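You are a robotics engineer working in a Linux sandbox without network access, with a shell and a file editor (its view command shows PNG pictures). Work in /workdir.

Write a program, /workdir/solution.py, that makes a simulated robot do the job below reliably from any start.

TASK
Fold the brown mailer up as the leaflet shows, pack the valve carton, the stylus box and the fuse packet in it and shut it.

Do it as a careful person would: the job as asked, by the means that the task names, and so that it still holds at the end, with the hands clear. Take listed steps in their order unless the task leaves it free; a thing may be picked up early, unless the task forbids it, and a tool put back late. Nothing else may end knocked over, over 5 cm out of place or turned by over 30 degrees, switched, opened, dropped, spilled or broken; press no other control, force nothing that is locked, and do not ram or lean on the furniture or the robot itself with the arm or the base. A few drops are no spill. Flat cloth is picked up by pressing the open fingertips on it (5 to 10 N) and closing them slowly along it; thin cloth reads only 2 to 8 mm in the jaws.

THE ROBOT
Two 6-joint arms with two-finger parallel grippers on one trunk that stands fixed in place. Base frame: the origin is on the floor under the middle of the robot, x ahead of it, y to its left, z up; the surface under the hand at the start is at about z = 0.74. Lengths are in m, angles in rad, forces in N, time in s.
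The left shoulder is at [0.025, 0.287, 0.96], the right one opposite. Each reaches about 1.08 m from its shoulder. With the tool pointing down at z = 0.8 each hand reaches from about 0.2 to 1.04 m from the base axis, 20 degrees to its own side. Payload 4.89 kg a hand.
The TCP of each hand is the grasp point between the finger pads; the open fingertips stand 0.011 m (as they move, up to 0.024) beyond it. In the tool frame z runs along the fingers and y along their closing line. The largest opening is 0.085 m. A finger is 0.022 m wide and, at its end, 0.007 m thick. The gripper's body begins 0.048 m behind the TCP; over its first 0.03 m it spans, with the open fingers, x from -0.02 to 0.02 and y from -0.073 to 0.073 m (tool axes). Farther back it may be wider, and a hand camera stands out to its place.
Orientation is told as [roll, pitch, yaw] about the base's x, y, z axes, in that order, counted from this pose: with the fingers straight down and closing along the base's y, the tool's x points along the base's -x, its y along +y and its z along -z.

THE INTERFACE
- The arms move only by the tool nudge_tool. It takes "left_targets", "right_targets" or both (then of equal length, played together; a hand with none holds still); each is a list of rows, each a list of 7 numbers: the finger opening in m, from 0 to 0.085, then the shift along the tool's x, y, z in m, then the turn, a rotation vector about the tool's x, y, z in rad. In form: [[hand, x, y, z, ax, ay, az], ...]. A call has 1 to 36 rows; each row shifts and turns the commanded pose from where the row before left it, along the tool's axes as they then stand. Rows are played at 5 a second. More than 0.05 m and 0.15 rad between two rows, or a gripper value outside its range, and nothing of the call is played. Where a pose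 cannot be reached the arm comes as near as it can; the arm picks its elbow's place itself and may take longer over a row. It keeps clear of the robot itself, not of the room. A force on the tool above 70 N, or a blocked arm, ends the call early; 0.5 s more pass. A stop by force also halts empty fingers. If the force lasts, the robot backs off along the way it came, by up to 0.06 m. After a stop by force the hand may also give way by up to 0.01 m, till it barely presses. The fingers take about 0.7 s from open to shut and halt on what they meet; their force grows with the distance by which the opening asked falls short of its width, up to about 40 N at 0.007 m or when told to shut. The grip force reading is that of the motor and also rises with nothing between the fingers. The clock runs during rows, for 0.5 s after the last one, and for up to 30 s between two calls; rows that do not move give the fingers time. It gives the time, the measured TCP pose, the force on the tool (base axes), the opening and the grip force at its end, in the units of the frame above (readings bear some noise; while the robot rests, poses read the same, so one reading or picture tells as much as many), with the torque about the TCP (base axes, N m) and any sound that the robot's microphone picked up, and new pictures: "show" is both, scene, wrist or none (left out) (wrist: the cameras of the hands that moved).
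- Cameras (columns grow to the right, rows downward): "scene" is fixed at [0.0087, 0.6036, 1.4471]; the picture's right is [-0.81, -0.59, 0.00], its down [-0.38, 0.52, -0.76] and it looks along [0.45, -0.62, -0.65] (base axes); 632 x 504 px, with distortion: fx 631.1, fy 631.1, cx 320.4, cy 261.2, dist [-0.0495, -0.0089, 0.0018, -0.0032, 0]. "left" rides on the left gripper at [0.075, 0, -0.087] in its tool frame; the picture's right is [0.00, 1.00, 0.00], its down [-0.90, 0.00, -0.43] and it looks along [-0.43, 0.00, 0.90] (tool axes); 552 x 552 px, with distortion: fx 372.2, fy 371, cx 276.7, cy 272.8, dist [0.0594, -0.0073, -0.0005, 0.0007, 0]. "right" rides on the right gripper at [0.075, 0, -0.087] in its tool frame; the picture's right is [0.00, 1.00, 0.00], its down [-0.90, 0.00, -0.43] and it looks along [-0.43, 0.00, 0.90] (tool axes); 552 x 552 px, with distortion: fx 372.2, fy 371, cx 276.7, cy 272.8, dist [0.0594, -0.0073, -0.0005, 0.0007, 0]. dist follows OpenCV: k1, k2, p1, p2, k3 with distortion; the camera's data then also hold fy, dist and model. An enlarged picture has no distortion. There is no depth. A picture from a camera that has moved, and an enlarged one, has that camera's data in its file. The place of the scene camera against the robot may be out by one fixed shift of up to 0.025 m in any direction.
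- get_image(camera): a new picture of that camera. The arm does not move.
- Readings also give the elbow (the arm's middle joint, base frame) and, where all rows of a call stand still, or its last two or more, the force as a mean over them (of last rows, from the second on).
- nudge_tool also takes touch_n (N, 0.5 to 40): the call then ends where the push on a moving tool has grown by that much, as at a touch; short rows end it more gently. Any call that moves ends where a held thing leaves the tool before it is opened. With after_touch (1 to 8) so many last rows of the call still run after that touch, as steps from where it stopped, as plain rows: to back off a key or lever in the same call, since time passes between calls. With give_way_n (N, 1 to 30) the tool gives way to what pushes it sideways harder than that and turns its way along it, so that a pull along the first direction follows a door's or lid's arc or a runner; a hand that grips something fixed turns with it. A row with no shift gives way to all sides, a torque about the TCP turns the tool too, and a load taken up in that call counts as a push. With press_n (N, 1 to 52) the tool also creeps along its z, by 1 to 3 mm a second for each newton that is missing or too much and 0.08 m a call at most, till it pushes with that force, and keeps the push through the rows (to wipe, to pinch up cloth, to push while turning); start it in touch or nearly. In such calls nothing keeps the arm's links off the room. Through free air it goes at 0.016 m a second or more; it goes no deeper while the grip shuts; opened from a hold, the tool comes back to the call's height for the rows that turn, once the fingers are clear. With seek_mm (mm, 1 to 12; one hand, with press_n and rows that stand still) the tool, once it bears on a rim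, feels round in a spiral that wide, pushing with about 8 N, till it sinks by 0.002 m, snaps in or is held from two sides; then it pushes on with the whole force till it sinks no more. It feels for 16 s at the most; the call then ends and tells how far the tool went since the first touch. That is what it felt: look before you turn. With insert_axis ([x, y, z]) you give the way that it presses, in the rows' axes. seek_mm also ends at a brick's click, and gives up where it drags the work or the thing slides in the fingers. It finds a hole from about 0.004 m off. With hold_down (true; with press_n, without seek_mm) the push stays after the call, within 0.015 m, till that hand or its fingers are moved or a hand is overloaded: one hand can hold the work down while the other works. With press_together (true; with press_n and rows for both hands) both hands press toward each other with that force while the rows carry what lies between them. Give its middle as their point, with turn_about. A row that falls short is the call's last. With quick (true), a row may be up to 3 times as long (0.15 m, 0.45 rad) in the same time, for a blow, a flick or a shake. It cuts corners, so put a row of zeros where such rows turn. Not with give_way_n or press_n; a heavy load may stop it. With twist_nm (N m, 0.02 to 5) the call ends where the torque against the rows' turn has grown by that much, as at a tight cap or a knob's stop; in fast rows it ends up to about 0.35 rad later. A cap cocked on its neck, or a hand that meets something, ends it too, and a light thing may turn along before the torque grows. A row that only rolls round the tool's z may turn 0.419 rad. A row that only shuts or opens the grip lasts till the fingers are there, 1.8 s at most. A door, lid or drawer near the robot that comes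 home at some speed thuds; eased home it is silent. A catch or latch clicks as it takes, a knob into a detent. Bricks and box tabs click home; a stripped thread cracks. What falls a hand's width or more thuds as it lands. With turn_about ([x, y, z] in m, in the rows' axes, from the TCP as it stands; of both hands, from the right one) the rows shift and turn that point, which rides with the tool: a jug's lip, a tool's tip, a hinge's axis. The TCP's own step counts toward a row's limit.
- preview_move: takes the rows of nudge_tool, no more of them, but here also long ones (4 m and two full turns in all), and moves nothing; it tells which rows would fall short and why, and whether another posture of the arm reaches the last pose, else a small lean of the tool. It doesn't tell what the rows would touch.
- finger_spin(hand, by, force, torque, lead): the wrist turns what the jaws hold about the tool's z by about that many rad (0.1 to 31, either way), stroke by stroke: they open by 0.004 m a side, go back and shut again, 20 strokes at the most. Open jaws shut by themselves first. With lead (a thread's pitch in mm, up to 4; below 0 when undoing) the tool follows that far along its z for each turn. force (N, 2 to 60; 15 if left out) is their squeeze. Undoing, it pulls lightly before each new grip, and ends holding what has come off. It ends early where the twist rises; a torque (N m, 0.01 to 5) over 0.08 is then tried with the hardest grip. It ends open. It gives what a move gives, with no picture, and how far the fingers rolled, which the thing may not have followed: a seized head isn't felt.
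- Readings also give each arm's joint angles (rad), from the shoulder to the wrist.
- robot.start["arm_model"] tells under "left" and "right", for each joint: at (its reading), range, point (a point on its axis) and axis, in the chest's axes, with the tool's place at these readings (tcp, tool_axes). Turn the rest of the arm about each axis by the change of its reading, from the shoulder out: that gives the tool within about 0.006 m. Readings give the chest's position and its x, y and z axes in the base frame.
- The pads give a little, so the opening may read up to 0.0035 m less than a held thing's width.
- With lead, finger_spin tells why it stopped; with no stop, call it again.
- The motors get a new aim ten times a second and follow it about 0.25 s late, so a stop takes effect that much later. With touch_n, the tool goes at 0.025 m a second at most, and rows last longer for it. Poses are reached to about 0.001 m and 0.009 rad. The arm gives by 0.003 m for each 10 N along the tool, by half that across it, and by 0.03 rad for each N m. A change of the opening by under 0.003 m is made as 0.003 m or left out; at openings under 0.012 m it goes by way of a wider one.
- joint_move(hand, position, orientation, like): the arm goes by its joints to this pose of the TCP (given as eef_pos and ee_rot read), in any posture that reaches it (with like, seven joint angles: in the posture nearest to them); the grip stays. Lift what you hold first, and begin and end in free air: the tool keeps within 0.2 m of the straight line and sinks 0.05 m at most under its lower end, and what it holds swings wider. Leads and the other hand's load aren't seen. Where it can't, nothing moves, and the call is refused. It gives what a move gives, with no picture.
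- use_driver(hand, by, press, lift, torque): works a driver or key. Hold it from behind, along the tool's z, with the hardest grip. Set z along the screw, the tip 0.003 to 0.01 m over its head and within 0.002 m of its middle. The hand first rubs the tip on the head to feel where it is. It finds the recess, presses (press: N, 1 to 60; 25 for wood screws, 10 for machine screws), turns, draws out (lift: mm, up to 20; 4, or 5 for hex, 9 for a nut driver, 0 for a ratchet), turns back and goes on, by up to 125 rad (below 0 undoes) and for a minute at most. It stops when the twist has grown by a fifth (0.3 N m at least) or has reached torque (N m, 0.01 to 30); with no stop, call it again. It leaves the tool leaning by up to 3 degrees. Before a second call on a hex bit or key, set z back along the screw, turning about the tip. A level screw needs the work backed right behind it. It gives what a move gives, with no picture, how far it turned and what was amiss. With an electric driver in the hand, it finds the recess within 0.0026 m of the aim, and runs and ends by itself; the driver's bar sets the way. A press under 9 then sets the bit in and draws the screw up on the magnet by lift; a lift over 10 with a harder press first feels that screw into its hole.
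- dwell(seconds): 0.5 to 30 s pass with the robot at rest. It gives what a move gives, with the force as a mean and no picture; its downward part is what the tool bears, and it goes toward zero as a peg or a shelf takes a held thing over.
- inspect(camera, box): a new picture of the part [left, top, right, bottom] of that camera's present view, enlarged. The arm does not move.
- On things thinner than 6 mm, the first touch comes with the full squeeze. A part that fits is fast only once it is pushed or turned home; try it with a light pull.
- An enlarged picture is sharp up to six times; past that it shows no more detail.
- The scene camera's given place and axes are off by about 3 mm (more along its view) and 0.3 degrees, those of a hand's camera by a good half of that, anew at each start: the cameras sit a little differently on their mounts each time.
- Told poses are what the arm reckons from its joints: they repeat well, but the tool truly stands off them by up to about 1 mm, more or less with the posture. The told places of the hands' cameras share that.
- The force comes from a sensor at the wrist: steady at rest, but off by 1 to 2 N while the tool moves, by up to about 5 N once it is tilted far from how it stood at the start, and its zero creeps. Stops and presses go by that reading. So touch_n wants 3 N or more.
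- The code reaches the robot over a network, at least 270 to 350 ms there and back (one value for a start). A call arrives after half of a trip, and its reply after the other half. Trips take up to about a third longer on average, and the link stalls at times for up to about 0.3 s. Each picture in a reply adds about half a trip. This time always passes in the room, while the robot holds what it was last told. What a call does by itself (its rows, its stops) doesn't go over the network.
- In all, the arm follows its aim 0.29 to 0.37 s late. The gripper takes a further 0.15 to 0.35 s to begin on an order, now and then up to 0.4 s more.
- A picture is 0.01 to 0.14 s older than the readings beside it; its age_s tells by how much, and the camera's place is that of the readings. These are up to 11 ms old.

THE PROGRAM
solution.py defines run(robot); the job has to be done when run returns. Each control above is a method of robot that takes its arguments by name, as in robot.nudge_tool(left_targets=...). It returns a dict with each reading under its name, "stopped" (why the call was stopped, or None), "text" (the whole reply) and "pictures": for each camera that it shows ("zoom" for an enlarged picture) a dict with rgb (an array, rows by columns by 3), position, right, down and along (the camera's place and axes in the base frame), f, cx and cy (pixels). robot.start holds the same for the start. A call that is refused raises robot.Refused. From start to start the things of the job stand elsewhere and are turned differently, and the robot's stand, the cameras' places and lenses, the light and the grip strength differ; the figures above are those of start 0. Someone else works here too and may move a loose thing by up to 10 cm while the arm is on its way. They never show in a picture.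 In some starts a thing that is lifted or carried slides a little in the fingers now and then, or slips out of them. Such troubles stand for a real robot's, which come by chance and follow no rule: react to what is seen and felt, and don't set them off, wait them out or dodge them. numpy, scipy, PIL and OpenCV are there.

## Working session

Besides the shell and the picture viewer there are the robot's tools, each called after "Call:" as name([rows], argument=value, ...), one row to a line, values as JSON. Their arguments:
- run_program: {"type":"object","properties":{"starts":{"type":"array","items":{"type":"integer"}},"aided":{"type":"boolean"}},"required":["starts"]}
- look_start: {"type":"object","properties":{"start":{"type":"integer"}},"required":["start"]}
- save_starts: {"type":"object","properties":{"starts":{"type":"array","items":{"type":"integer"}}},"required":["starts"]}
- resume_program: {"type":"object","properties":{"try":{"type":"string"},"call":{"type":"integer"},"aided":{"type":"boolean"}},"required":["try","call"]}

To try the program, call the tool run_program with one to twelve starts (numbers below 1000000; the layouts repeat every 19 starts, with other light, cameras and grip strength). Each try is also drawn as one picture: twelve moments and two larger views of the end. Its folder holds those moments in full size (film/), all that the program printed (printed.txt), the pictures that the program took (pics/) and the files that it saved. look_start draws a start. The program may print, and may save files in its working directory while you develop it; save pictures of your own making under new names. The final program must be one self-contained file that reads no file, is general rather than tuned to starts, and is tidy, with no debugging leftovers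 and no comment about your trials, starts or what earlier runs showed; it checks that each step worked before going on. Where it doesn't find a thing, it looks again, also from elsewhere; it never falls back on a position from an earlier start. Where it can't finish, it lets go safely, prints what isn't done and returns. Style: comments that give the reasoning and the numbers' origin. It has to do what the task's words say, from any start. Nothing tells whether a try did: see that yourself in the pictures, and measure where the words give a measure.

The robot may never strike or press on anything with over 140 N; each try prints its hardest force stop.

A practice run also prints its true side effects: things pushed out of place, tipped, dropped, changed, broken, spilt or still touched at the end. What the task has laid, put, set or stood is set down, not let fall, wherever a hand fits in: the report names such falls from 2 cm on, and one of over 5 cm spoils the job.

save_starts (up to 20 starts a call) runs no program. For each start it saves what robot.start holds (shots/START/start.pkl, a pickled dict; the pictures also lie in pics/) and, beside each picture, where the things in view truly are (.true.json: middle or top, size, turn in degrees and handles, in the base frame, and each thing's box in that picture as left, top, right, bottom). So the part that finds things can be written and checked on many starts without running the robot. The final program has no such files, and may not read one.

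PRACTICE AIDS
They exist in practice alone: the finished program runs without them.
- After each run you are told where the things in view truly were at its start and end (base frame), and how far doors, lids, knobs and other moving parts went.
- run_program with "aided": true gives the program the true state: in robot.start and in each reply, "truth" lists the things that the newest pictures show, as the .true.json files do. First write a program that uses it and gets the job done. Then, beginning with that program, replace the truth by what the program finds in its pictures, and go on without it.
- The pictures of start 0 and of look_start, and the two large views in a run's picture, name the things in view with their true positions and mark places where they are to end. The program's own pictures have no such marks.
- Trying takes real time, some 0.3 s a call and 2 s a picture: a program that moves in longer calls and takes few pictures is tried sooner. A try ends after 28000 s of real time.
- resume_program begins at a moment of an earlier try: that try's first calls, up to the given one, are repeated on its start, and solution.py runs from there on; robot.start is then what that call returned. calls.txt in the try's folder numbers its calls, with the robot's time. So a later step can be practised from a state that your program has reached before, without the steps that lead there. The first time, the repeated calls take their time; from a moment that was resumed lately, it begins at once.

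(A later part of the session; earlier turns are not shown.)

```bash
cd /workdir; cat dev/n_job.py
```

```text
# ---------------------------------------------------------------- the job

BASE = Frame(0, 0, -90)
SIDE = {1: 'right', -1: 'left'}
HUB = (0, 40)  # the point about which the flat blank sweeps the smallest circle, of 230 radius
WRIST = 190  # the wrist's housing stands 167 outside an upright hand, so the hand stays this far off the room's wall
TRIES = 3


def sweep(name, low, high, step=12):
    """Guesses at one crease's angle, close enough together for refine to reach the true one."""
    return [{name: a} for a in range(low, high + 1, step)]


class Job:
    def __init__(self, robot):
        self.g = Rig(robot)
        self.error = {h: np.zeros(6) for h in HANDS}  # how each hand's camera sits on its mount
        self.shape = None  # the mailer as it was last seen
        self.views = []  # the pictures of that look
        self.slack = {}  # the creases that have been bent and are free to move
        self.items = {}
        self.holder = None  # the hand that holds the mailer down
        self.edge = self.wall = None  # x of the table's front edge, and y of its right end at the room's wall
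        self.hub = None  # where the blank is folded

    # ---- looking

    def snap(self, poses):
        """Takes the hands to their poses, over the raised walls, and gives their pictures once they are still."""
        g, paths = self.g, {}
        for h, pose in poses.items():
            a = g.raised(g.cmd[h], min(130, pose.tips[2] - TABLE))
            paths[h] = g.path(h, [a, pose.moved(w=a.w)] + [pose] * (2 + 3 * (a.w < 80)))
        g.play(paths, roughly=True, show='wrist')
        for h in poses:
            g.trail[h] = [g.cmd[h]]
        return [View(g.last['pictures'][h], h).mount(self.error[h]) for h in poses]

    def rest(self, h):
        """Takes the hand up and to its own side, out of the other's way and view."""
        g = self.g
        a = g.raised(g.cmd[h], 130)
        g.go(h, a, BASE.side(1 if h == 'right' else -1).tool([300, 440, 300], w=a.w), roughly=True)

    def fit(self, views, guesses):
        """The shape that best explains the views, from the last one with any of the guesses at its creases.

        If none is sound, the mailer is sought up to 130 away, as it may have been moved by 100; and then each
        bent crease is tried at other angles.
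        """
        def best_of(starts, *rivals):
            return max([*rivals] + [refine(views, s, self.slack) for s in starts], key=lambda s: s.score)
        starts = [Shape(self.shape.F, {**self.shape.angles, **guess}) for guess in guesses or [{}]]
        best = best_of(starts)
        if not best.sound:
            F = best_of([search(views, s, 130, 30 if len(views) < 3 else 180) for s in starts[::3]]).F
            best = best_of([Shape(F, s.angles) for s in starts], best)
        for name in sorted(self.slack, key=self.slack.get, reverse=True):
            if not best.sound:
                best = best_of([Shape(best.F, {**best.angles, name: best[name] + d}) for d in (-30, -15, 15, 30)], best)
        return best

    def look(self, k, guesses=(), expected=lambda shape: True):
        """The hand on side k sees how the mailer lies now; gives the mailer's frame for that hand.

        One picture is enough if it shows what was expected. Anything else, like a fold that has not taken or a
        mailer that has moved, is believed only from three sides.
        """
        S, self.views = Frame(*self.shape.F.o[:2], -90, k), []
        # Creases that were bent earlier creep by a degree or two; those that have just been worked on are open.
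        self.slack = dict.fromkeys(self.slack, 2.5)
        for name in {name for guess in guesses for name in guess}:
            self.slack.update({panel: 12 for panel in PANELS if carries(name, panel)})
        for point, lean, away in (((30, 10, 50), (22, 0), 320), ((40, 30, 50), (34, 8), 340),
                                  ((90, 0, 50), (12, 0), 420)):
            view, = self.snap({S.near: S.gaze(point, -90, lean, away)})
            self.views.append(view.without(self.g.pose(S.far)))
            shape = self.fit(self.views, guesses)
            plausible = shape.sound and expected(shape) and np.linalg.norm(shape.F.o - self.shape.F.o) < 15
            if plausible or len(self.views) == 3 and shape.quality > 1.7:
                self.shape = shape
                return shape.F.side(k)
        raise Failed('the mailer cannot be made out')

    def survey(self, names):
        """Finds the blank and these items in high views of the table, with more views while something is missing."""
        g, views = self.g, []
        g.play({h: g.path(h, [g.raised(g.cmd[h], 380)]) for h in HANDS}, roughly=True)
        for batch in (((200, 700), (230, 400)), ((340, 560), (150, 540)), ((330, 800), (340, 420), (150, 340))):
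            for aside, ahead in batch:
                views += self.snap({SIDE[k]: BASE.side(k).gaze([aside, ahead, 0], away=380) for k in SIDE})
            if not self.shape:
                # The search takes in every place where both hands reach the blank, at any turn.
                # Till they are calibrated, the two cameras may disagree by 5 px, so edges are matched no closer.
                blank = refine(views, search(views, Shape(Frame(480, 0, 0), {}), 240, 180), {}, (12, 12, 8, 6))
                self.shape = blank if blank.sound else None
            if self.shape:
                found = {name: spot_item(views, name, self.shape) for name in names}
                if all(found.values()):
                    self.items.update(found)
                    return views
        raise Failed('not found: ' + (', '.join(n for n in names if not found[n]) if self.shape else 'the mailer'))

    def calibrate(self, k):
        """Finds how a hand's camera sits on its mount, which is in doubt by about 2 mm and 0.2 degrees.

        The flat blank is seen from far and near with the hand turned three ways; only the right mounting puts it
        in the same place in all the views.
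        """
        h = SIDE[k]
        self.rest(SIDE[-k])
        for _ in range(2):
            S, views = Frame(*self.shape.F.pt([*HUB, 0])[:2], -90, k), []
            for gaze in (((0, 0, 0), 180, (0, 0), 300), ((110, 0, 0), 180, (0, 0), 110),
                         ((110, -40, 0), -90, (0, 0), 110), ((110, 0, 0), 0, (0, 0), 110),
                         ((0, 0, 0), 0, (10, 0), 300), ((30, -30, 50), -90, (22, 0), 320)):
                views += self.snap({h: S.gaze(*gaze)})
            shape = refine(views, self.fit(views[-1:], ()), {}, error=np.array([2, 2, 2, 0.2, 0.2, 0.2]))
            if shape.sound:
                self.shape, self.error[h] = shape, shape.error
                return
            self.look(k)

    # ---- handling the items
    #
    # An item is gripped across its width with the fingertips 5 over its bottom; an opening of 8 less than its
    # width gives the full squeeze. It is carried only 30 over the table, so that a slip is a short fall.

    def locate(self, name):
        """The hand on the item's side looks at it from above, then from higher, then all over; gives that hand."""
        g = self.g
        for _ in range(TRIES):
            x, y = self.items[name].at
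            k = 1 if y < self.shape.F.o[1] else -1
            h, S = SIDE[k], Frame(x, max(y, self.wall + WRIST), -90)
            self.rest(SIDE[-k])
            g.go(h, g.raised(g.cmd[h], 260))
            for away in (170, 330):
                item = spot_item(self.snap({h: S.gaze([0, 10, 0], away=away)}), name, self.shape)
                if item:
                    self.items[name] = item
                    return h
            self.survey([name])
        raise Failed(f'the {name} cannot be made out')

    def grips(self, h, item):
        """Whether the opening is the item's width, less the 1.5 by which the pads give."""
        return abs(self.g.width(h) - item.size[1] + 1.5) < 4.5

    def grasp(self, h, name, lean, must_see):
        """One go at gripping the item, after a last look from close by, as it may have been moved meanwhile."""
        g, item = self.g, self.items[name]

        def at(z, w):
            return item.frame().tool([0, 0, z], -90, (0, lean), w)
        g.go(h, at(110, 85), *[at(item.size[2] + 30, 85)] * 3, show='wrist')
        close = spot_item([View(g.last['pictures'][h], h).mount(self.error[h])], name, self.shape)
        if close:
            self.items[name] = close
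            if np.linalg.norm(close.at - item.at) > 12 or abs(wrap(close.yaw - item.yaw, 180)) > 15:
                return False
            item = close
        elif must_see:
            return False
        width = item.size[1]
        g.go(h, *[at(item.size[2] + 12, width + 26)] * 2)
        if g.touch(h, at(5, width + 26), 8) < 3:
            g.go(h, *[at(5, width - 8)] * 6)
            if self.grips(h, item):
                return True
        g.go(h, *[g.cmd[h].moved(w=width + 26)] * 4)
        return False

    def pick(self, name, lean):
        """Grips the item; gives the hand and the item as it lay."""
        for attempt in range(2 * TRIES):
            h, item = self.locate(name), self.items[name]
            try:
                if item.at[1] < self.wall + WRIST - 10:
                    rake(self.g, Frame(*item.at, -90), self.wall + WRIST + 30 - item.at[1])
                    item.at[1] = self.wall + WRIST + 30
                # The hand's own shadow can spoil the close look, so every other go does without it.
                elif self.grasp(h, name, lean, attempt % 2 == 0):
                    return h, self.items[name]
            except Stuck:
                self.g.let_go(h)
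        raise Failed(f'the {name} cannot be picked up')

    def carry(self, h, item, *poses):
        self.g.go(h, *poses, step=30, carrying=True)
        if not self.grips(h, item):
            raise Stuck('the grip is lost')

    def lower(self, h, item):
        """After a stop: an item that is still held is lowered till it bears on something."""
        g = self.g
        if self.grips(h, item):
            g.touch(h, g.cmd[h].moved(EZ * (TABLE + 3.5 - g.cmd[h].tips[2])), 8)

    def release(self, h, name, gap):
        """Opens by the gap and lifts off; this is where the item is looked for next."""
        g, size = self.g, self.items[name].size
        a = g.pose(h).moved(w=size[1] + gap)
        self.items[name] = Item(*a.tips[:2], 0, size)
        g.go(h, *[a] * 5)
        g.go(h, a.moved(EZ * 30), step=10)

    def park(self, name, free):
        """Puts an item on the nearest free spot that is out of the folding's way and within easy reach.

        At 385 to the side it is clear of the leaning hands' cameras; the open fingers need 65 of bare table.
        """
        g, (x, y) = self.g, np.moveaxis(GRID[..., :2], -1, 0)
        for _ in range(TRIES):
            h, item = self.pick(name, 0)
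            ok = (free > 65) & (x > 390) & (x < 780) & (y >= self.wall + WRIST)
            ok &= (y - self.hub[1]) * (1 if h == 'left' else -1) > 385
            for other in self.items.values():
                ok &= (other is item) | (np.hypot(x - other.at[0], y - other.at[1]) > 100)
            goal = Item(*min(GRID[ok][:, :2], key=lambda p: np.linalg.norm(p - item.at), default=item.at), 0, item.size)

            def at(thing, z):
                return thing.frame().tool([0, 0, 5 + z], w=item.size[1] - 8)
            try:
                self.carry(h, item, at(item, 30), at(goal, 30), at(goal, 14))
                g.touch(h, at(goal, -1.5), 8, carrying=True)
            except Stuck:
                self.lower(h, item)
            self.release(h, name, 20)
            if np.linalg.norm(self.items[name].at - goal.at) < 10:
                return
        raise Failed(f'the {name} cannot be put aside')

    def pack(self, name, x, push):
        """Sets the item on the mailer's floor at x, 4 behind the middle to leave the tuck flap its place."""
        g = self.g
        for attempt in range(TRIES + 1):
            mailer = self.shape.F
            h, item = self.pick(name, -9)
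            out = 150 if h == 'right' else -150

            def at(x, y, z, F=mailer):
                return F.tool([x, y, 5 + z], -90, (0, -9), item.size[1] - 8)
            try:
                self.carry(h, item, at(0, 0, 30, item.frame()), at(1.5 * out, 4, 30), at(out, -4, 30))
                self.carry(h, item, at(out, -4, 72), at(x, 4, 72), at(x, 4, 72))  # the walls are 61 high
                left = g.touch(h, at(x, 4, T - 1.5), 8, carrying=True)
                # If it met something early, it is put down outside and gripped afresh.
                # At the last go it may stay on top of another item, as there is room for that under the lid.
                if left > (8 if attempt < TRIES else 28):
                    self.carry(h, item, at(x, 4, 72), at(1.7 * out, -4, 72), at(1.7 * out, -4, 25))
                    g.touch(h, at(1.7 * out, -4, -1.5), 8, carrying=True)
            except Stuck:
                self.lower(h, item)
            self.release(h, name, 6)
            if self.stow(name, h, push):
                return
            self.make_room(name)
        raise Failed(f'the {name} is not packed')

    def see_inside(self, name, h):
        """The item's corners in the mailer, or None. Where glare hides it from above, it shows from the front."""
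        self.look(1 if h == 'right' else -1)
        for lean in (13, -12):
            view, = self.snap({h: self.shape.F.gaze((0, 0, 15), -90, (0, lean), 300)})
            span = spot_near(view, name, self.shape.F, (79, 50), pale=True)
            if span is not None:
                return span

    def stow(self, name, h, push):
        """Whether the item lies in the mailer. It is pushed toward a side wall (push: -1, 0 or 1) to make room."""
        for attempt in range(TRIES):
            span = self.see_inside(name, h)
            if span is None or not push or max(push * span[:, 0]) > 58 or attempt == TRIES - 1:
                return span is not None
            try:
                push_item(self.g, h, self.shape.F, span, push)
            except Stuck:
                self.g.let_go(h)

    def make_room(self, name):
        """An item that has fallen beside the mailer leaves the hand no room: the mailer is slid 180 off it."""
        F = self.shape.F
        span = spot_near(self.views[-1], name, F, (190, 130))
        if span is not None and np.any(np.abs(span.mean(0)) > (88, 52)):
            x, y = span.mean(0)
            self.items[name] = Item(*F.pt([x, y, 0])[:2], 0, SIZES[name])
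            self.shift(np.sign(x) * min(abs(x) - 180, -20))

    # ---- moving and holding the mailer

    def shift(self, x):
        """Slides the open mailer sideways, with the hand on the side that it goes to, so that the arms stay apart."""
        F, k = self.shape.F, 1 if x > 0 else -1
        self.rest(SIDE[-k])
        try:
            shove(self.g, SIDE[k], F, x)
        except Stuck:
            self.g.let_go(SIDE[k])
        self.shape.F = Frame(*F.pt([x, 0, 0])[:2], F.yaw)
        self.look(k)

    def stroke(self, turn):
        """The part of this turn that one drag can do, and the corners that the hands take for it.

        The line between the hands has to stay within 66 degrees of across for the arms to pass each other. A pair
        of corners with one beyond the table's edge is taken only where no other pair will do. Of two that do as
        well, that one is taken in which the fingers push squarely on the side panels' edges.
        """
        F, strokes = self.shape.F, []
        for x, y in ((-1, 1), (1, -1), (1, 1), (-1, -1)):
            askew = wrap(F.yaw + np.degrees(np.arctan2(67 * y, 141 * x)) - 90)
            on_table = all(F.pt([k * 148 * x, k * 74 * y, 0])[0] > self.edge + 10 for k in SIDE)
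            if abs(askew) < (75 if on_table else 34):
                part = np.clip(turn, -66 - askew, 66 - askew) if abs(turn) > 30 else turn
                strokes.append((part, {'left': (x, y), 'right': (-x, -y)}))
        turn, corners = max(strokes, key=lambda s: abs(s[0]) - 0.1 * s[0] * np.prod(s[1]['left']))
        if self.shape['back wall'] > 20:  # the back corners have gone up with the wall
            corners = {'left': (-1, -1), 'right': (1, -1)}
        return turn, corners

    def slide(self, hub):
        """Slides the mailer till its hub is there and its lid points away from the robot, as the moves need it."""
        for _ in range(2 * TRIES):
            F = self.shape.F
            here, turn = F.pt([*HUB, 0])[:2], wrap(-90 - F.yaw)
            if abs(turn) < 4 and np.linalg.norm(here - hub) < 12:
                return
            turn, corners = self.stroke(turn)
            # The sideways leg is done where it is farthest from the leaflet, and the turn at the end.
            # The hands go 7 a row; a degree takes them 2.6.
            bend = (hub[0], here[1]) if hub[0] < here[0] else (here[0], hub[1])
            way = np.array([(*here, F.yaw), (*bend, F.yaw), (*hub, F.yaw), (*hub, F.yaw + turn)])
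            way = np.vstack([np.linspace(a, b, 2 + int(np.linalg.norm((b - a) * [1, 1, 2.6]) / 7))
                             for a, b in zip(way, way[1:])])
            frames = [Frame(*(p[:2] - rot(EZ, p[2])[:2, :2] @ HUB), p[2]) for p in way]
            try:
                drag(self.g, frames, corners)
                self.shape.F = frames[-1]
            except Stuck:
                for h in HANDS:
                    self.g.let_go(h)
            self.rest('left')
            self.look(1)
        raise Failed('the mailer cannot be slid into place')

    def free_holder(self):
        if self.holder:
            self.g.let_go(self.holder)
            self.g.go(self.holder, self.g.raised(self.g.cmd[self.holder], 130))
            self.holder = None

    def hold(self, k, place):
        """The far hand holds the mailer down, and the near one has seen that it is still where it was.

        36 N give the friction to stand the 17 N of the hardest sideways push, and keep well below the 70 N stop.
        """
        g, S, clear = self.g, self.shape.F.side(k), 25 if place == 'rim' else 68
        in_place = np.linalg.norm(g.pose(S.far).p - holding(S, place, 0).p) < 12
        if self.holder == S.far and in_place and g.force(S.far)[2] > 20:
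            return
        self.free_holder()
        for _ in range(TRIES):
            if S.inv(g.cmd[S.far].p)[0] > -100:  # it would be in the view
                self.rest(S.far)
            S = self.look(k)
            self.holder = S.far
            try:
                g.over(S.far, holding(S, place, clear + 10), 110)
                S = self.look(k)
                land(g, S.far, lambda z: holding(S, place, z), 0, clear)
                g.hold_down(S.far, 36)
                if np.linalg.norm(self.look(k).o - S.o) < 6:
                    return
            except Stuck:
                pass
            self.free_holder()
        raise Failed('the mailer cannot be held down')

    # ---- folding

    def step(self, k, place, failure, move, guesses, done):
        """Repeats move(S, attempt) with the hand on side k, till a look shows a shape that counts as done."""
        for attempt in range(TRIES):
            self.hold(k, place)
            S = self.shape.F.side(k)
            try:
                move(S, attempt)
            except Stuck:
                self.g.back_out(S.near)
            self.look(k, guesses, done)
            if done(self.shape):
                return
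        raise Failed(failure)

    def fold(self, k, place, crease, move, angles, least):
        """A step that is done once the crease stays folded by more than least; angles span its possible outcomes."""
        self.step(k, place, f'the {crease} does not stay folded past {least} degrees', move,
                  sweep(crease, *angles), lambda shape: shape[crease] > least)

    def roll_in(self, k):
        """Rolls a side over its ears and locks it.

        A locked side stands 61 high under the press; one that rides on its tabs stands higher, and one that has
        missed the ears gives way. The tabs' click proves the lock. Without it, the height has to be exact and the
        picture has to show the wall standing.
        """
        g, heights, clicks = self.g, [np.inf], self.g.clicks
        outer, *_ = wall = [f'{SIDE[k]} {part}' for part in ('outer wall', 'wall top', 'inner wall')]
        self.fold(k, 'floor', outer, lambda S, n: lift_side(g, S), (0, 48), 30)

        def roll(S, _):
            roll_side(g, S)
            for again in range(TRIES):
                pinch_side(g, S, again)
                heights.append(seat(g, S, 22 + 5 * again))
                if g.clicks > clicks or not 57 < heights[-1] < 70:
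                    break

        def locked(shape):
            return 57 < heights[-1] < 64 if g.clicks > clicks else 57 < heights[-1] < 61.5 and shape[outer] > 65
        # The side is locked, or it has sprung back from some point of the roll.
        outcomes = ((90, 93, 86), (40, 0, 0), (45, 50, 50), (45, 20, 70), (60, 60, 70))
        self.step(k, 'floor', f'the {SIDE[k]} side is not locked', roll, [dict(zip(wall, a)) for a in outcomes], locked)
        fixed = dict.fromkeys(wall + [f'{SIDE[k]} back ear', f'{SIDE[k]} front ear'], 90)
        self.shape.angles.update(fixed)
        self.slack = {name: slack for name, slack in self.slack.items() if name not in fixed}

    def flush(self):
        """Whether the mailer stays shut with the hands off.

        From above, no card may stand out of the shut box's outline (a flap that has missed is thousands of mm2).
        From low at the side, no step of light may show where a lid 4 or more degrees ajar would have its edge.
        """
        self.free_holder()
        self.rest('right')
        S = self.shape.F.side(-1)
        high, = self.snap({S.near: S.gaze((0, 0, 40), -90, (22, 0), 260)})
        low, = self.snap({S.near: S.gaze((0, 0, 40), 0, (50, 0), 260)})
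        box = refine([high, low], Shape(self.shape.F, dict.fromkeys(CREASES, 90)), {})
        return (box.quality > 1.7 and standing_out(high, box) < 200
                and max(lid_step(low, box.F.side(-1), lid) for lid in range(60, 87)) < 0.25)

    # ---- the stages

    def prepare(self):
        """Finds everything, clears the items out of the way and slides the blank to where it is folded."""
        views = self.survey(SIZES)
        free, leaflet = map_room(views, self.shape, self.items.values())
        self.edge = GRID[np.argmax((free[:, np.abs(GRID[0, :, 1]) < 200] > 0).mean(1) > 0.5), 0, 0]
        self.wall = GRID[0, np.argmax((free[np.abs(GRID[:, 0, 0] - 600) < 150] > 0).mean(0) > 0.3), 1]
        # The hub goes as far out as the leaflet allows, up to 540, since the arms are cramped nearer than 370.
        # The front wall's edge is 150 before it and needs 35 of table for the fingers. To its right there has to
        # be room for parking.
        least, y = max(370, self.edge + 185), max(0, self.wall + 390 + WRIST)
        room = [x for x in np.arange(least, max(540, least + 15) + 1, 5)
                if np.all(np.hypot(leaflet[:, 0] - x, leaflet[:, 1] - y) > 250)]
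        self.hub = np.array([max(room, default=least), y])
        for k in SIDE:
            self.calibrate(k)
        beyond = max(self.hub[0], self.shape.F.pt([*HUB, 0])[0]) + 285  # the blank's sweep and half an item
        for name, item in sorted(self.items.items(), key=lambda i: -abs(i[1].at[1])):
            if abs(item.at[1] - y) < 375 and item.at[0] < beyond:
                self.park(name, free)
        self.rest('left')
        self.look(1)
        self.slide(self.hub)

    def raise_back(self):
        """Each move leaves the wall high enough for the next; the last holds it for a minute, to set near square."""
        g = self.g
        self.fold(1, 'flat floor', 'back wall', lambda S, n: lift_lid(g, S, self.shape), (0, 48, 8), 22)
        self.fold(1, 'side panel', 'back wall', lambda S, n: swing_lid(g, S, self.shape), (30, 94, 8), 60)
        self.fold(1, 'side panel', 'back wall', lambda S, n: bend_back(g, S, self.shape, 157 + 2 * n, 60),
                  (66, 98, 8), 84)

    def move_out(self):
        """With its lid up the mailer fits farther out, which the wrists need to reach the front ears."""
        self.free_holder()
        if self.shape.F.o[0] < 450:
            self.slide(np.array([505, self.hub[1]]))

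    def raise_front(self):
        g = self.g
        self.fold(1, 'front of floor', 'front wall', lambda S, n: prise_front(g, S, self.shape, 13 + 2 * n),
                  (0, 48), 19)
        self.fold(1, 'side panel', 'front wall', lambda S, n: bend_front(g, S, self.shape, 152 + 2 * n, 60, -45),
                  (24, 108), 83)

    def ears(self):
        """An ear that stands at 72 degrees or more is pushed square by the side as it comes up."""
        for k in SIDE:
            for end in ('back', 'front'):
                self.fold(k, 'floor', f'{SIDE[k]} {end} ear',
                          lambda S, n: fold_ear(self.g, S, end, self.shape, 2 + 10 * n), (-15, 120, 15), 72)

    def sides(self):
        """Folding the ears has pulled the walls open a little; below 82 degrees the ears would stand in the way."""
        g = self.g
        self.fold(-1, 'floor', 'back wall', lambda S, n: bend_back(g, S, self.shape, 96 + 3 * n, 10 * n),
                  (74, 90, 8), 82)
        self.fold(-1, 'floor', 'front wall', lambda S, n: bend_front(g, S, self.shape, 96 + 3 * n, 10 * n, 53),
                  (74, 90, 8), 82)
        for k in (-1, 1):
            self.roll_in(k)
        self.free_holder()
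        self.rest('right')
        self.look(-1)

    def fill(self):
        """The knuckles fit between the side walls only near the middle, so two items are pushed aside from there."""
        for name, x, push in (('valve carton', -27, -1), ('stylus box', 22, 1), ('fuse packet', -6, 0)):
            self.pack(name, x, push)
        if self.shape.F.o[1] < self.hub[1] - 30:  # it was slid toward the room's wall, which the right arm would meet
            self.shift(self.shape.F.o[1] - self.hub[1])

    def shut(self):
        """The wings have to stand about square to go down inside the side walls."""
        g = self.g
        self.fold(1, 'rim', 'tuck flap', lambda S, n: fold_flap(g, S, self.shape), (0, 84), 42)
        for k in SIDE:
            self.fold(k, 'rim', SIDE[k] + ' lid wing', lambda S, n: fold_wing(g, S, 4 * n), (-15, 120, 15), 86)
        for _ in range(TRIES):
            self.hold(-1, 'rim')
            S, lid = self.shape.F.side(-1), self.shape['lid']
            try:
                if lid < 62:
                    tuck_flap(g, S, self.shape)
                else:  # the flap is in, and the lid only needs a longer press
                    g.go(S.near, S.tool([22, -45, 170], 0, w=50))
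                    press_lid(g, S, min(lid, 80) - 4, 40)
            except Stuck:
                g.back_out(S.near)
            if self.flush():
                return
            outcomes = ((0, 55), (20, 60), (35, 62), (50, 62), (66, 100), (78, 96))
            self.look(-1, [{'lid': a, 'tuck flap': b} for a, b in outcomes])
        raise Failed('the lid does not stay shut')

    def clear(self):
        """Takes both hands off the work, the one that presses on it first."""
        for h in sorted(HANDS, key=lambda h: h != self.holder):
            try:
                if h == self.holder:
                    self.free_holder()
                self.rest(h)
            except Stuck:
                self.g.let_go(h)


STAGES = {Job.prepare: 'laying the blank out',
          Job.raise_back: 'raising the back wall',
          Job.move_out: 'making room in front of the mailer',
          Job.raise_front: 'raising the front wall',
          Job.ears: 'folding the ears in',
          Job.sides: 'rolling the sides over the ears',
          Job.fill: 'packing the three items',
          Job.shut: 'shutting the lid'}


def run(robot):
    job, to_do = Job(robot), dict(STAGES)
    try:
        for stage in STAGES:
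            stage(job)
            del to_do[stage]
        print('The mailer is folded, packed and shut.')
    except (Failed, Stuck, robot.Refused) as why:
        print(f'Stopped: {why}. Not done: {", ".join(to_do.values())}.')
    finally:
        job.clear()
```

```bash
cd /workdir; cat dev/n_moves.py
```

```text
# ---------------------------------------------------------------- the moves
#
# Each move is laid out on the model: a point of a panel is carried round its crease, and the fingertips follow it.
# S is the mailer's frame, mirrored so that the working hand is the near one; so a move that names the right side
# serves the left as well. seen is the shape that the last look showed.
#
# The leans and camera bearings are those that keep the hand's body off the table, the standing panels and the other
# hand. Besides its camera and knuckles, the hand has a connector box on its back (58 from its axis, 82 to 120
# behind the TCP) that must pass the upright lid; that is why most moves lean toward the robot.

# The shut fingertips' corners (22 by twice 7), and the shoulders where the fingers thicken, 6 further up.
TIP = np.array([(x, y, 0.0) for x in (-11, 11) for y in (-7, 7)] + [(x, y, -6.0) for x in (-8, 8) for y in (-12, 12)])
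FINGER = np.array([(0, 0, 0), (0, 7, 0), (0, 12, -6)], float)  # one finger's profile: pad, back and shoulder
STIFFNESS = 2.2  # N/mm by which the arm resists a sideways push on its fingertips


def against(S, P, n, cam, lean):
    """Shut fingertips bearing on the plane through P with outward normal n."""
    R = attitude(cam + 180, lean)
    corners = TIP[:4 if abs(R[:, 0] @ n) > 0.95 else 8] @ R.T
    return S.tool(P - (corners @ n).min() * n, cam, lean)


def land(g, h, at, over, clear=27):
    """Feels down from the clear height to where at(0) would touch; gives how much higher the surface was met.

    The move aims 5 too deep, and the arm has given by 0.3 when it stops. A surface that is further off than the
    table's height is in doubt is not the one that was meant.
    """
    g.over(h, at(clear), over, at(clear))
    dz = g.touch(h, at(-5)) - 5.3
    if not -4.5 < dz < 5:
        raise Stuck(f'met a surface {dz:.0f} mm off its height')
    return dz


def preload(g, h, at, newton):
    """Pushes the fingertips on an edge, at(mm) being the pose that far into it; gives the depth for this force.

    The edge's place is known to 3 mm, and the force that is felt makes up for that.
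    """
    free, depth = g.force(h), newton / STIFFNESS
    g.go(h, at(-5), *[at(depth - 1)] * 3, step=4)
    felt = (free - g.force(h)) @ unit(at(1).p - at(0).p)
    depth += np.clip((newton - felt) / STIFFNESS - 1, -3, 3)
    g.go(h, *[at(depth)] * 2)
    return depth


def holding(S, place, z):
    """The far hand's pose, z over the place where it holds the mailer down. It leans away from the near hand."""
    if place == 'flat floor':  # on two fingertips, which keep the blank from turning
        return S.tool([10, 0, T + z], 180, (-25, 0), 50, at=(11, 0, 0))
    if place == 'side panel':  # clear of the walls as they are bent over the floor
        return S.tool([-172, 0, T + z], 180, (-15, 0), 50, at=(11, 0, 0))
    if place == 'front of floor':  # close to the front crease, so that the wall rises and not the floor
        return S.tool([-30, -22, T + z], 180, (-37, 0), 14, at=(11, 0, 0))
    if place == 'floor':  # askew between the raised walls, where the knuckles have most room
        return against(S, np.array([-20, 1, T + z]), EZ, -132, (-10, -6))
    return S.tool([-89.5, -18, 60.5 + z], 180, (-15, 0), 36, at=(-3.5, 0, 0))  # 'rim': on the rolled side wall


def drag(g, frames, corners):
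    """Slides the blank through the frames; each hand stands in one of the corners between an ear and a side panel.

    The ear ends at x = 131.3 and the side panel at y = 53.5, so the middle of the fingertips stands at (138.3, 64.5)
    plus some play. They glide 0.5 over the table: much higher, and they would ride up on the card.
    """
    midway = frames[0].yaw + wrap(frames[-1].yaw - frames[0].yaw) / 2
    cam = -90 if abs(wrap(midway + 90)) < 90 else 90  # cameras toward the robot, where the wrists can turn most

    def at(h, F, z, play=3):
        corner = F.pt([*np.multiply(corners[h], (138.3 + play, 64.5 + play)), 0])
        return Frame(*corner[:2], F.yaw + cam + 90).tool([0, 0, z])
    dz = {h: land(g, h, lambda z: at(h, frames[0], z, 9), 110) + 0.5 for h in HANDS}
    g.play({h: [at(h, frames[0], dz[h], 9)] + [at(h, F, dz[h]) for F in frames + frames[-1:]]
            + [at(h, frames[-1], z, 9) for z in (1, 10, 40, 80)] for h in HANDS})


def lift_lid(g, S, seen):
    """Lifts lid and back wall off the table to 70 degrees, which leaves some 27: room for a finger under the wing.

    Flat card cannot be pinched up, but a fingertip that is pushed on its cut edge takes it along by friction. That
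    needs 5 N, and at 8 N the blank would turn under the other hand; aiming 7 into the card gives a push between.
    The finger takes the tuck flap's side, 18 beyond the lid's corner.
    """
    h = S.near

    def at(t, out, dz=0):
        edge = on({'back wall': t, 'lid': min(10, t * 0.7)}, 'lid', 73, 227, -T / 2)  # the lid's crease bends too
        lean = (np.interp(t, [0, 12, 50], [3.5, 12, 25]), 0)
        return S.tool(edge + EX * out + EZ * dz, -90, lean, 50, at=(0, -25, 0))
    # An edge that is already off the table is taken where it is; the lid's lever is 0.66 of the back wall's.
    t0 = max(0, (seen['back wall'] + 0.66 * seen['lid']) / 1.46)
    t0, dz = (0, land(g, h, lambda z: at(0, 7, z), 120)) if t0 < 1.5 else (t0, 0)
    if t0:
        g.over(h, at(t0, 25), 150)
    g.go(h, at(t0, 6, dz), *[at(t0, -7, dz)] * 2, step=4)
    g.go(h, *[at(t, -7 - min(t, 40) * 0.08, dz) for t in (2, 5, 9, 14, 20, 27, 34, 41, 48, 55, 62, 70) if t > t0])
    g.go(h, at(60, -9), at(50, -8), at(42, -6), at(36, -2), at(32, 10), at(32, 80), step=20)


def swing_lid(g, S, seen):
    """A finger under the lid's wing swings the back wall over to 139 degrees, which leaves some 67.

    The card's edge rides on the finger 20 behind its tip. On this long lever the lid's own crease stays straight.
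    """
    h = S.near

    def at(t, lid=8, out=0):
        lean = np.interp(t, [40, 80, 120], [25, 5, 0])
        point = on({'back wall': t, 'lid': lid}, 'lid', 96, 200, -T / 2)
        slope = np.array([0, *cs(max(t + lid, 90 - lean))])
        return S.tool(point - 20 * slope + EY * out, 0, (0, lean), 50, at=(0, -25, 0))
    t0 = seen['back wall'] + 0.6 * seen['lid'] - 4
    g.over(h, at(t0, 0, 20).moved(S.M @ [70, 0, 20]), 200, at(t0, 0, 20), at(t0, 0))
    g.go(h, *map(at, np.arange(t0, 139, 7)[1:]), at(139), at(139))
    g.go(h, *map(at, np.arange(132, 55, -8)), at(58).moved(S.M @ [70, 0, 0]))


def bend_back(g, S, seen, peak, dwell):
    """Pushes the back wall over to the peak angle, 12 below its top crease, and holds it there.

    The hand comes in from the side and leans far out, to pass beside the lid and its wing.
    """
    h, aside = S.near, S.M @ [110, 0, 20]

    def at(t, out=0):
        a = {'back wall': t}
        lean = (np.interp(t, [120, 160], [48, 35]), np.interp(t, [50, 80, 110], [38, 18, 0]))
        return against(S, on(a, 'back wall', 58, 98, -T / 2 - out), facing(a, 'back wall'), -90, lean)
    t0 = min(seen['back wall'] - 6, 72)
    g.over(h, at(t0, 10).moved(aside), 170)
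    g.go(h, at(t0, 10), step=25)
    g.go(h, *map(at, np.arange(t0, peak, 7)), at(peak), at(peak))
    g.wait(dwell)
    g.go(h, *map(at, np.arange(peak, t0, -6)), at(t0, 5), at(t0, 5).moved(aside))


def prise_front(g, S, seen, newton):
    """Lifts the front wall by friction on its cut edge to 55 degrees, which leaves over 20.

    The crease resists with about 4 N at the edge. With a friction of 0.57 that takes a push of over 7 N.
    """
    h = S.near

    def at(t, depth, dz, out=0):
        edge = on({'front wall': t}, 'front wall', -22, -109.7 + depth, -T / 2)
        return against(S, edge + [0, -out, dz], -EY, -90, (5, -2))
    g.go(h, S.tool([110, -120, 150]))  # round the other hand's camera
    t0 = seen['front wall'] * (seen['front wall'] > 3)
    dz = land(g, h, lambda z: at(0, -7, z), 80)
    depth = preload(g, h, lambda mm: at(t0, mm, dz), newton)
    g.go(h, *[at(t, depth, dz) for t in np.linspace(t0, 55, 12)[1:]])
    g.go(h, at(55, 0, dz + 10, 10), at(55, 0, dz + 5, 40), step=10)
    g.go(h, S.tool([110, -120, 110]))


def bend_front(g, S, seen, peak, dwell, x):
    """Pushes the front wall over to the peak angle, at x along it, and holds it there.

    While the wall is flatter than the fingers, its edge rides on their side; then the tips push 12 below the edge.
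    """
    h = S.near

    def at(t, out=0):
        a, lean = {'front wall': t}, (15, -np.interp(t, [30, 80, 120], [15, 8, 5]))
        if t < 90 + lean[1]:
            R = attitude(90, lean)
            P, n = on(a, 'front wall', x, -109.7, -T / 2) + R[:, 2] * np.interp(t, [15, 30], [8, 14]), R[:, 0]
        else:
            P, n = on(a, 'front wall', x, -97.7, -T / 2), facing(a, 'front wall')
        return against(S, P - EY * out, n, -90, lean)
    t0 = np.clip(seen['front wall'] - 4, 20, 70)
    g.go(h, S.tool([110, -120, 150]))
    g.over(h, at(t0, 20), 90, at(t0))
    g.go(h, *map(at, np.arange(t0, peak, 6)), at(peak), at(peak))
    g.wait(dwell)
    g.go(h, *map(at, np.arange(peak, 70, -7)), at(70, 20), at(70, 20).moved(EZ * 50), S.tool([110, -120, 110]))


def fold_ear(g, S, end, seen, dwell):
    """Pushes an ear in to 164 degrees, 34 from its crease, which leaves it about square.

    The sweep starts at -42, outside an ear that was bent the wrong way while its wall was raised.
    """
    h, name, ky = S.near, f'right {end} ear', 1 if end == 'back' else -1
    # The hand's camera bearing and its leans toward +X and +Y, at these angles of the ear.
    stations = [-30, 10, 35, 60, 95, 160]
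    hand = {'back': ([0, -30, -60, -90, -105, -105], [32, 32, 30, 25, 18, 15], [15, 5, -5, -12, -18, -25]),
            'front': ([-75, -90, -90, -90, -90, -80], [22, 20, 18, 16, 16, 20], [-6, -8, -5, -3, -3, 4])}[end]

    def at(t):
        a = {end + ' wall': seen[end + ' wall'] - 2, name: t}
        cam, *lean = (np.interp(t, stations, values) for values in hand)
        return against(S, on(a, name, 119, ky * 66.5, -T / 2), facing(a, name), cam, lean)
    g.over(h, at(-42).moved(S.M @ [70, 0, 10]), 170, at(-42).moved(S.M @ [20, 0, 3]), at(-42))
    g.go(h, *map(at, np.linspace(-42, 164, 21)[1:]), at(164))
    g.wait(dwell)
    g.go(h, *map(at, np.linspace(164, 75, 9)[1:]), at(75).moved(S.M @ [70, 0, 0]))


def lift_side(g, S):
    """Raises a side panel to 80 degrees, which leaves some 35.

    Pushed hard on its end, the panel would buckle at its two middle creases. So a light push on the edge (x = 209)
    first lifts it by 33, along the arc that the sagging panel follows; that leaves a gap of a few mm under it.
    The fingertips slip in there and carry the panel round the floor's crease (x = 88.2), 10 behind their ends.
    """
    h = S.near

    def at(x, z, lean=0, up=0):
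        return S.tool([x, 0, z], 0, (lean, 0), at=(-11, 0, -up))

    def edge(z, out=0):
        return at(209 - z * z / 155 + out, z + dz)

    def arc(t, radius, lean):
        c, s = cs(t)
        return at(88.2 + radius * c, radius * s + dz, lean, 10)
    dz = land(g, h, lambda z: at(219, z), 100)
    g.go(h, at(218, dz), *[at(209, dz)] * 2, step=4)
    g.go(h, *map(edge, (4, 9, 15, 22, 28, 33, 33)))
    g.go(h, *[edge(*p) for p in ((27, 0), (21, 0.5), (15, 1), (11, 2), (8, 4), (6, 8))], at(220, 3), at(220, dz))
    g.go(h, *[arc(*p) for p in ((4.8, 122, 0), (4.8, 120.5, 0), (8, 120, 3), (12, 120, 12), (16, 119.5, 22),
                                (21, 119, 32), (28, 118, 40), (35, 116, 45), (42, 114, 45), (50, 112, 45),
                                (60, 112, 45), (70, 112, 45), (80, 112, 45), (80, 112, 45))])
    g.go(h, *[arc(t, 112, 45) for t in (70, 60, 50, 40, 30)], arc(28, 145, 32), step=20)


def roll_side(g, S):
    """Rolls the side panel over the ears.

    One finger stands the panel up against the ears, goes over the top with it and draws the inner wall down and
    back. Toward the end, the other finger backs the outer wall from outside.
    """
    h = S.near

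    def at(outer, top, inner, s, lean, outside=None):
        """The three creases' angles, the finger's distance from the last, the lean, and the other finger's x."""
        a = {'right outer wall': outer, 'right wall top': top, 'right inner wall': inner}
        profile = FINGER @ attitude(90, (lean, 0)).T
        P = on(a, 'right inner wall', 153.2 + s, 0, -T / 2)
        P -= profile[np.argmin(profile @ facing(a, 'right inner wall'))]
        w = 60 if outside is None else (outside - P[0]) / cs(lean)[0]
        return S.tool(P, -90, (lean, -8), w, at=(0, w / 2, 0))
    g.over(h, at(30, 0, 0, 46, 20).moved(S.M @ [50, 0, 0]), 150, at(35, 0, 0, 46, 20))
    g.go(h, *[at(*p) for p in ((50, 3, 3, 46, 20), (70, 5, 5, 46, 15), (90, 7, 6, 48, 10), (92, 15, 12, 50, 10),
                               (92, 35, 13, 50, 10))], step=8)
    # The fingers lag behind the arm, so from here on each station is a call of its own.
    for p in ((92, 60, 13, 50, 10), (91, 80, 13, 46, 10), (90, 96, 14, 42, 10), (90, 98, 30, 42, 8, 91),
              (90, 98, 45, 42, 5, 91), (90, 95, 62, 42, 3, 91), (90, 86, 82, 42, 0, 90.5), (90, 82, 94, 42, 0, 90),
              (90, 86, 96, 42, 0, 89.5)):
        g.go(h, at(*p), at(*p), step=8)


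def pinch_side(g, S, afresh):
    """Pinches the rolled side low down and draws it down, which brings its tabs to their slots.

    Outer wall, ear and inner wall are 8.1 thick, so an opening of 7 squeezes them; their middle is at x = 85.
    """
    h = S.near

    def at(z, w):
        return S.tool([85, 0, z], -90, (0, -8), w)
    if afresh:
        g.go(h, *[at(110, 60)] * 4)
        g.go(h, at(19, 60), *[at(19, 30)] * 3, *[at(19, 7)] * 5, step=12)
    for z in (17, 14):
        g.go(h, *[at(z, 7)] * 3, step=8)
    g.go(h, *[at(14, 30)] * 3, at(120, 30))


def seat(g, S, newton):
    """Presses on the rolled side's top to drive its tabs home; gives the height at which it bears that force."""
    def at(z):
        return S.tool([85, -5, z], -90, (0, -6))
    g.over(S.near, at(72), 110, at(72))
    height = 54 + g.touch(S.near, at(54), newton)
    g.go(S.near, at(70), at(110))
    return height


def rake(g, S, distance):
    """Draws the item at S's origin that far off the room's wall, with the hand leaning away from the wall."""
    def at(x, z):
        return against(S, np.array([x, 0, z]), EZ, 0, (-35, 0))
    g.go(S.near, g.cmd[S.near].moved(w=0))
    g.over(S.near, at(55, 35), 110, at(55, 35))
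    if g.touch(S.near, at(55, 4), 6) < 3:
        g.go(S.near, at(25 - distance, 4), at(35 - distance, 4), step=10)


def push_item(g, h, F, span, way):
    """Pushes a packed item toward a side wall till its far face is at |x| = 61; the lid's wings come down at 73."""
    def at(x, z):
        return F.tool([x, np.clip(span[:, 1].mean(), -5, 8), T + z], -90, (0, -9))
    near, far = np.sort(way * span[:, 0])
    start, end = way * np.clip(near - 22, -45, 45), way * (54 - (far - near))
    g.go(h, g.cmd[h].moved(w=0))
    g.over(h, at(start, 32), 110, at(start, 32))
    if g.touch(h, at(start, 5), 6) < 3:
        g.touch(h, at(end, 5), 8)
        g.go(h, at(end - 8 * way, 5))


def shove(g, h, F, shift):
    """Slides the open mailer along its X, from inside: the fingers' shoulder meets the side wall at |x| = 67."""
    def at(x):
        return F.tool([np.sign(shift) * x, 4, 45], -90, (0, -9))
    g.go(h, g.cmd[h].moved(w=0))
    g.over(h, at(45), 110, at(45))
    g.go(h, at(67 + abs(shift)), at(52 + abs(shift)), step=8)


def fold_flap(g, S, seen):
    """Folds the tuck flap to 105 degrees, which leaves some 55.

    A push would only bend the upright lid over, so the level hand takes the flap by its faces and turns it.
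    """
    h = S.near

    def at(t, w, out=0):
        a = {'back wall': seen['back wall'], 'lid': seen['lid'], 'tuck flap': t}
        return S.tool(on(a, 'tuck flap', 47 + out, 245.2), 90 + sum(a.values()), (90, 0)).moved(w=w)
    t0 = seen['tuck flap']
    g.over(h, at(t0, 60, 60), 180)
    g.go(h, *[at(t0, 60)] * 2, step=20)
    g.go(h, *[at(t0, 0)] * 6)
    g.go(h, *[at(t, 0) for t in np.r_[np.arange(t0, 105, 6), 105, 105]])
    g.go(h, *[at(t, 0) for t in np.linspace(105, 60, 7)])
    g.go(h, *[at(60, 30)] * 4, at(60, 30, 60))


def fold_wing(g, S, dwell):
    """Pushes a wing of the lid in to 165 degrees, 36 from its crease, which leaves it just past square."""
    h = S.near
    # At these angles of the wing: how back wall and lid yield to the push, then the hand's bearing and leans.
    stations = [0, 30, 90, 130, 170]
    table = ([87, 90, 88, 84, 81], [0, 8, 0, -3, -6],
             [180, 180, 165, 145, 130], [55, 55, 55, 50, 42], [5, 0, -18, -38, -50])

    def at(t):
        back, lid, cam, *lean = (np.interp(t, stations, values) for values in table)
        a = {'back wall': back, 'lid': lid, 'right lid wing': t}
        return against(S, on(a, 'right lid wing', 113, 157.7, -T / 2), facing(a, 'right lid wing'), cam, lean)
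    g.over(h, at(-30).moved(S.M @ [50, 0, 20]), 170, at(-30).moved(S.M @ [25, 0, 5]), at(-30))
    g.go(h, *map(at, np.linspace(-30, 165, 25)[1:]), at(165))
    g.wait(dwell)
    g.go(h, *map(at, np.linspace(165, 75, 10)[1:]), at(75).moved(S.M @ [45, 0, 10]))


def tuck_flap(g, S, seen):
    """Draws the lid down with the tuck flap held in, till the flap's edge is inside the front wall.

    The open hand straddles the flap's crease: one finger bends the flap while the other rests on the lid. To pass
    the front wall's edge, the flap must be folded by over 105 degrees when the lid is at 60.
    """
    h, w = S.near, 50

    def at(lid, flap, s, out=0):
        """The lid's and the flap's angle, and the finger's distance from the crease between them."""
        a = {'back wall': 90, 'lid': lid, 'tuck flap': flap}
        off_lid = s * cs(flap)[1] + T / 2 * (1 - cs(flap)[0])
        lean = (6, min(15, 90 - lid - np.degrees(np.arcsin(off_lid / w))))
        profile = FINGER @ attitude(180, lean).T
        P = on(a, 'tuck flap', 22, 209.2 + s, -T / 2 - out) - profile[np.argmin(profile @ facing(a, 'tuck flap'))]
        return S.tool(P, 0, lean, w, at=(0, w / 2, 0))
    lid, flap = seen['lid'] + seen['back wall'] - 90, min(seen['tuck flap'], 70)
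    bent = np.clip(lid + 2, 33, 50)
    g.over(h, at(lid, flap - 5, 44, 12), 250)
    g.go(h, *[at(lid + (bent - lid) * u, *p) for u, *p in ((0, flap, 44), (0.2, 76, 43), (0.5, 88, 38),
                                                           (0.8, 101, 33), (1, 113, 30))], step=6)
    g.go(h, *[at(*p) for p in ((bent, 114, 30), (45 + bent / 10, 114, 30), (55, 114, 30), (59, 113, 30),
                               (63, 111, 30), (67, 107, 29))], step=4)
    press_lid(g, S, 67)


def press_lid(g, S, start, dwell=15):
    """One finger presses the lid home, aiming 4 degrees past flush, and holds it there so that its crease sets."""
    h, w = S.near, 50

    def at(lid):
        y = np.interp(lid - start, [0, 6, 14], [160, 175, 184])  # this takes the other finger off the flap
        P = on({'back wall': 90, 'lid': lid}, 'lid', 22, y, -T / 2)
        return S.tool(P, 0, (6, np.interp(lid, [67, 80], [-12, 3])), w, at=(0, -w / 2, 0))
    g.go(h, *map(at, np.r_[np.arange(start, 92, 3), 92, 94, 94]), step=5)
    g.wait(dwell)
    g.go(h, at(85), at(85).moved(EZ * 60), step=8)
```

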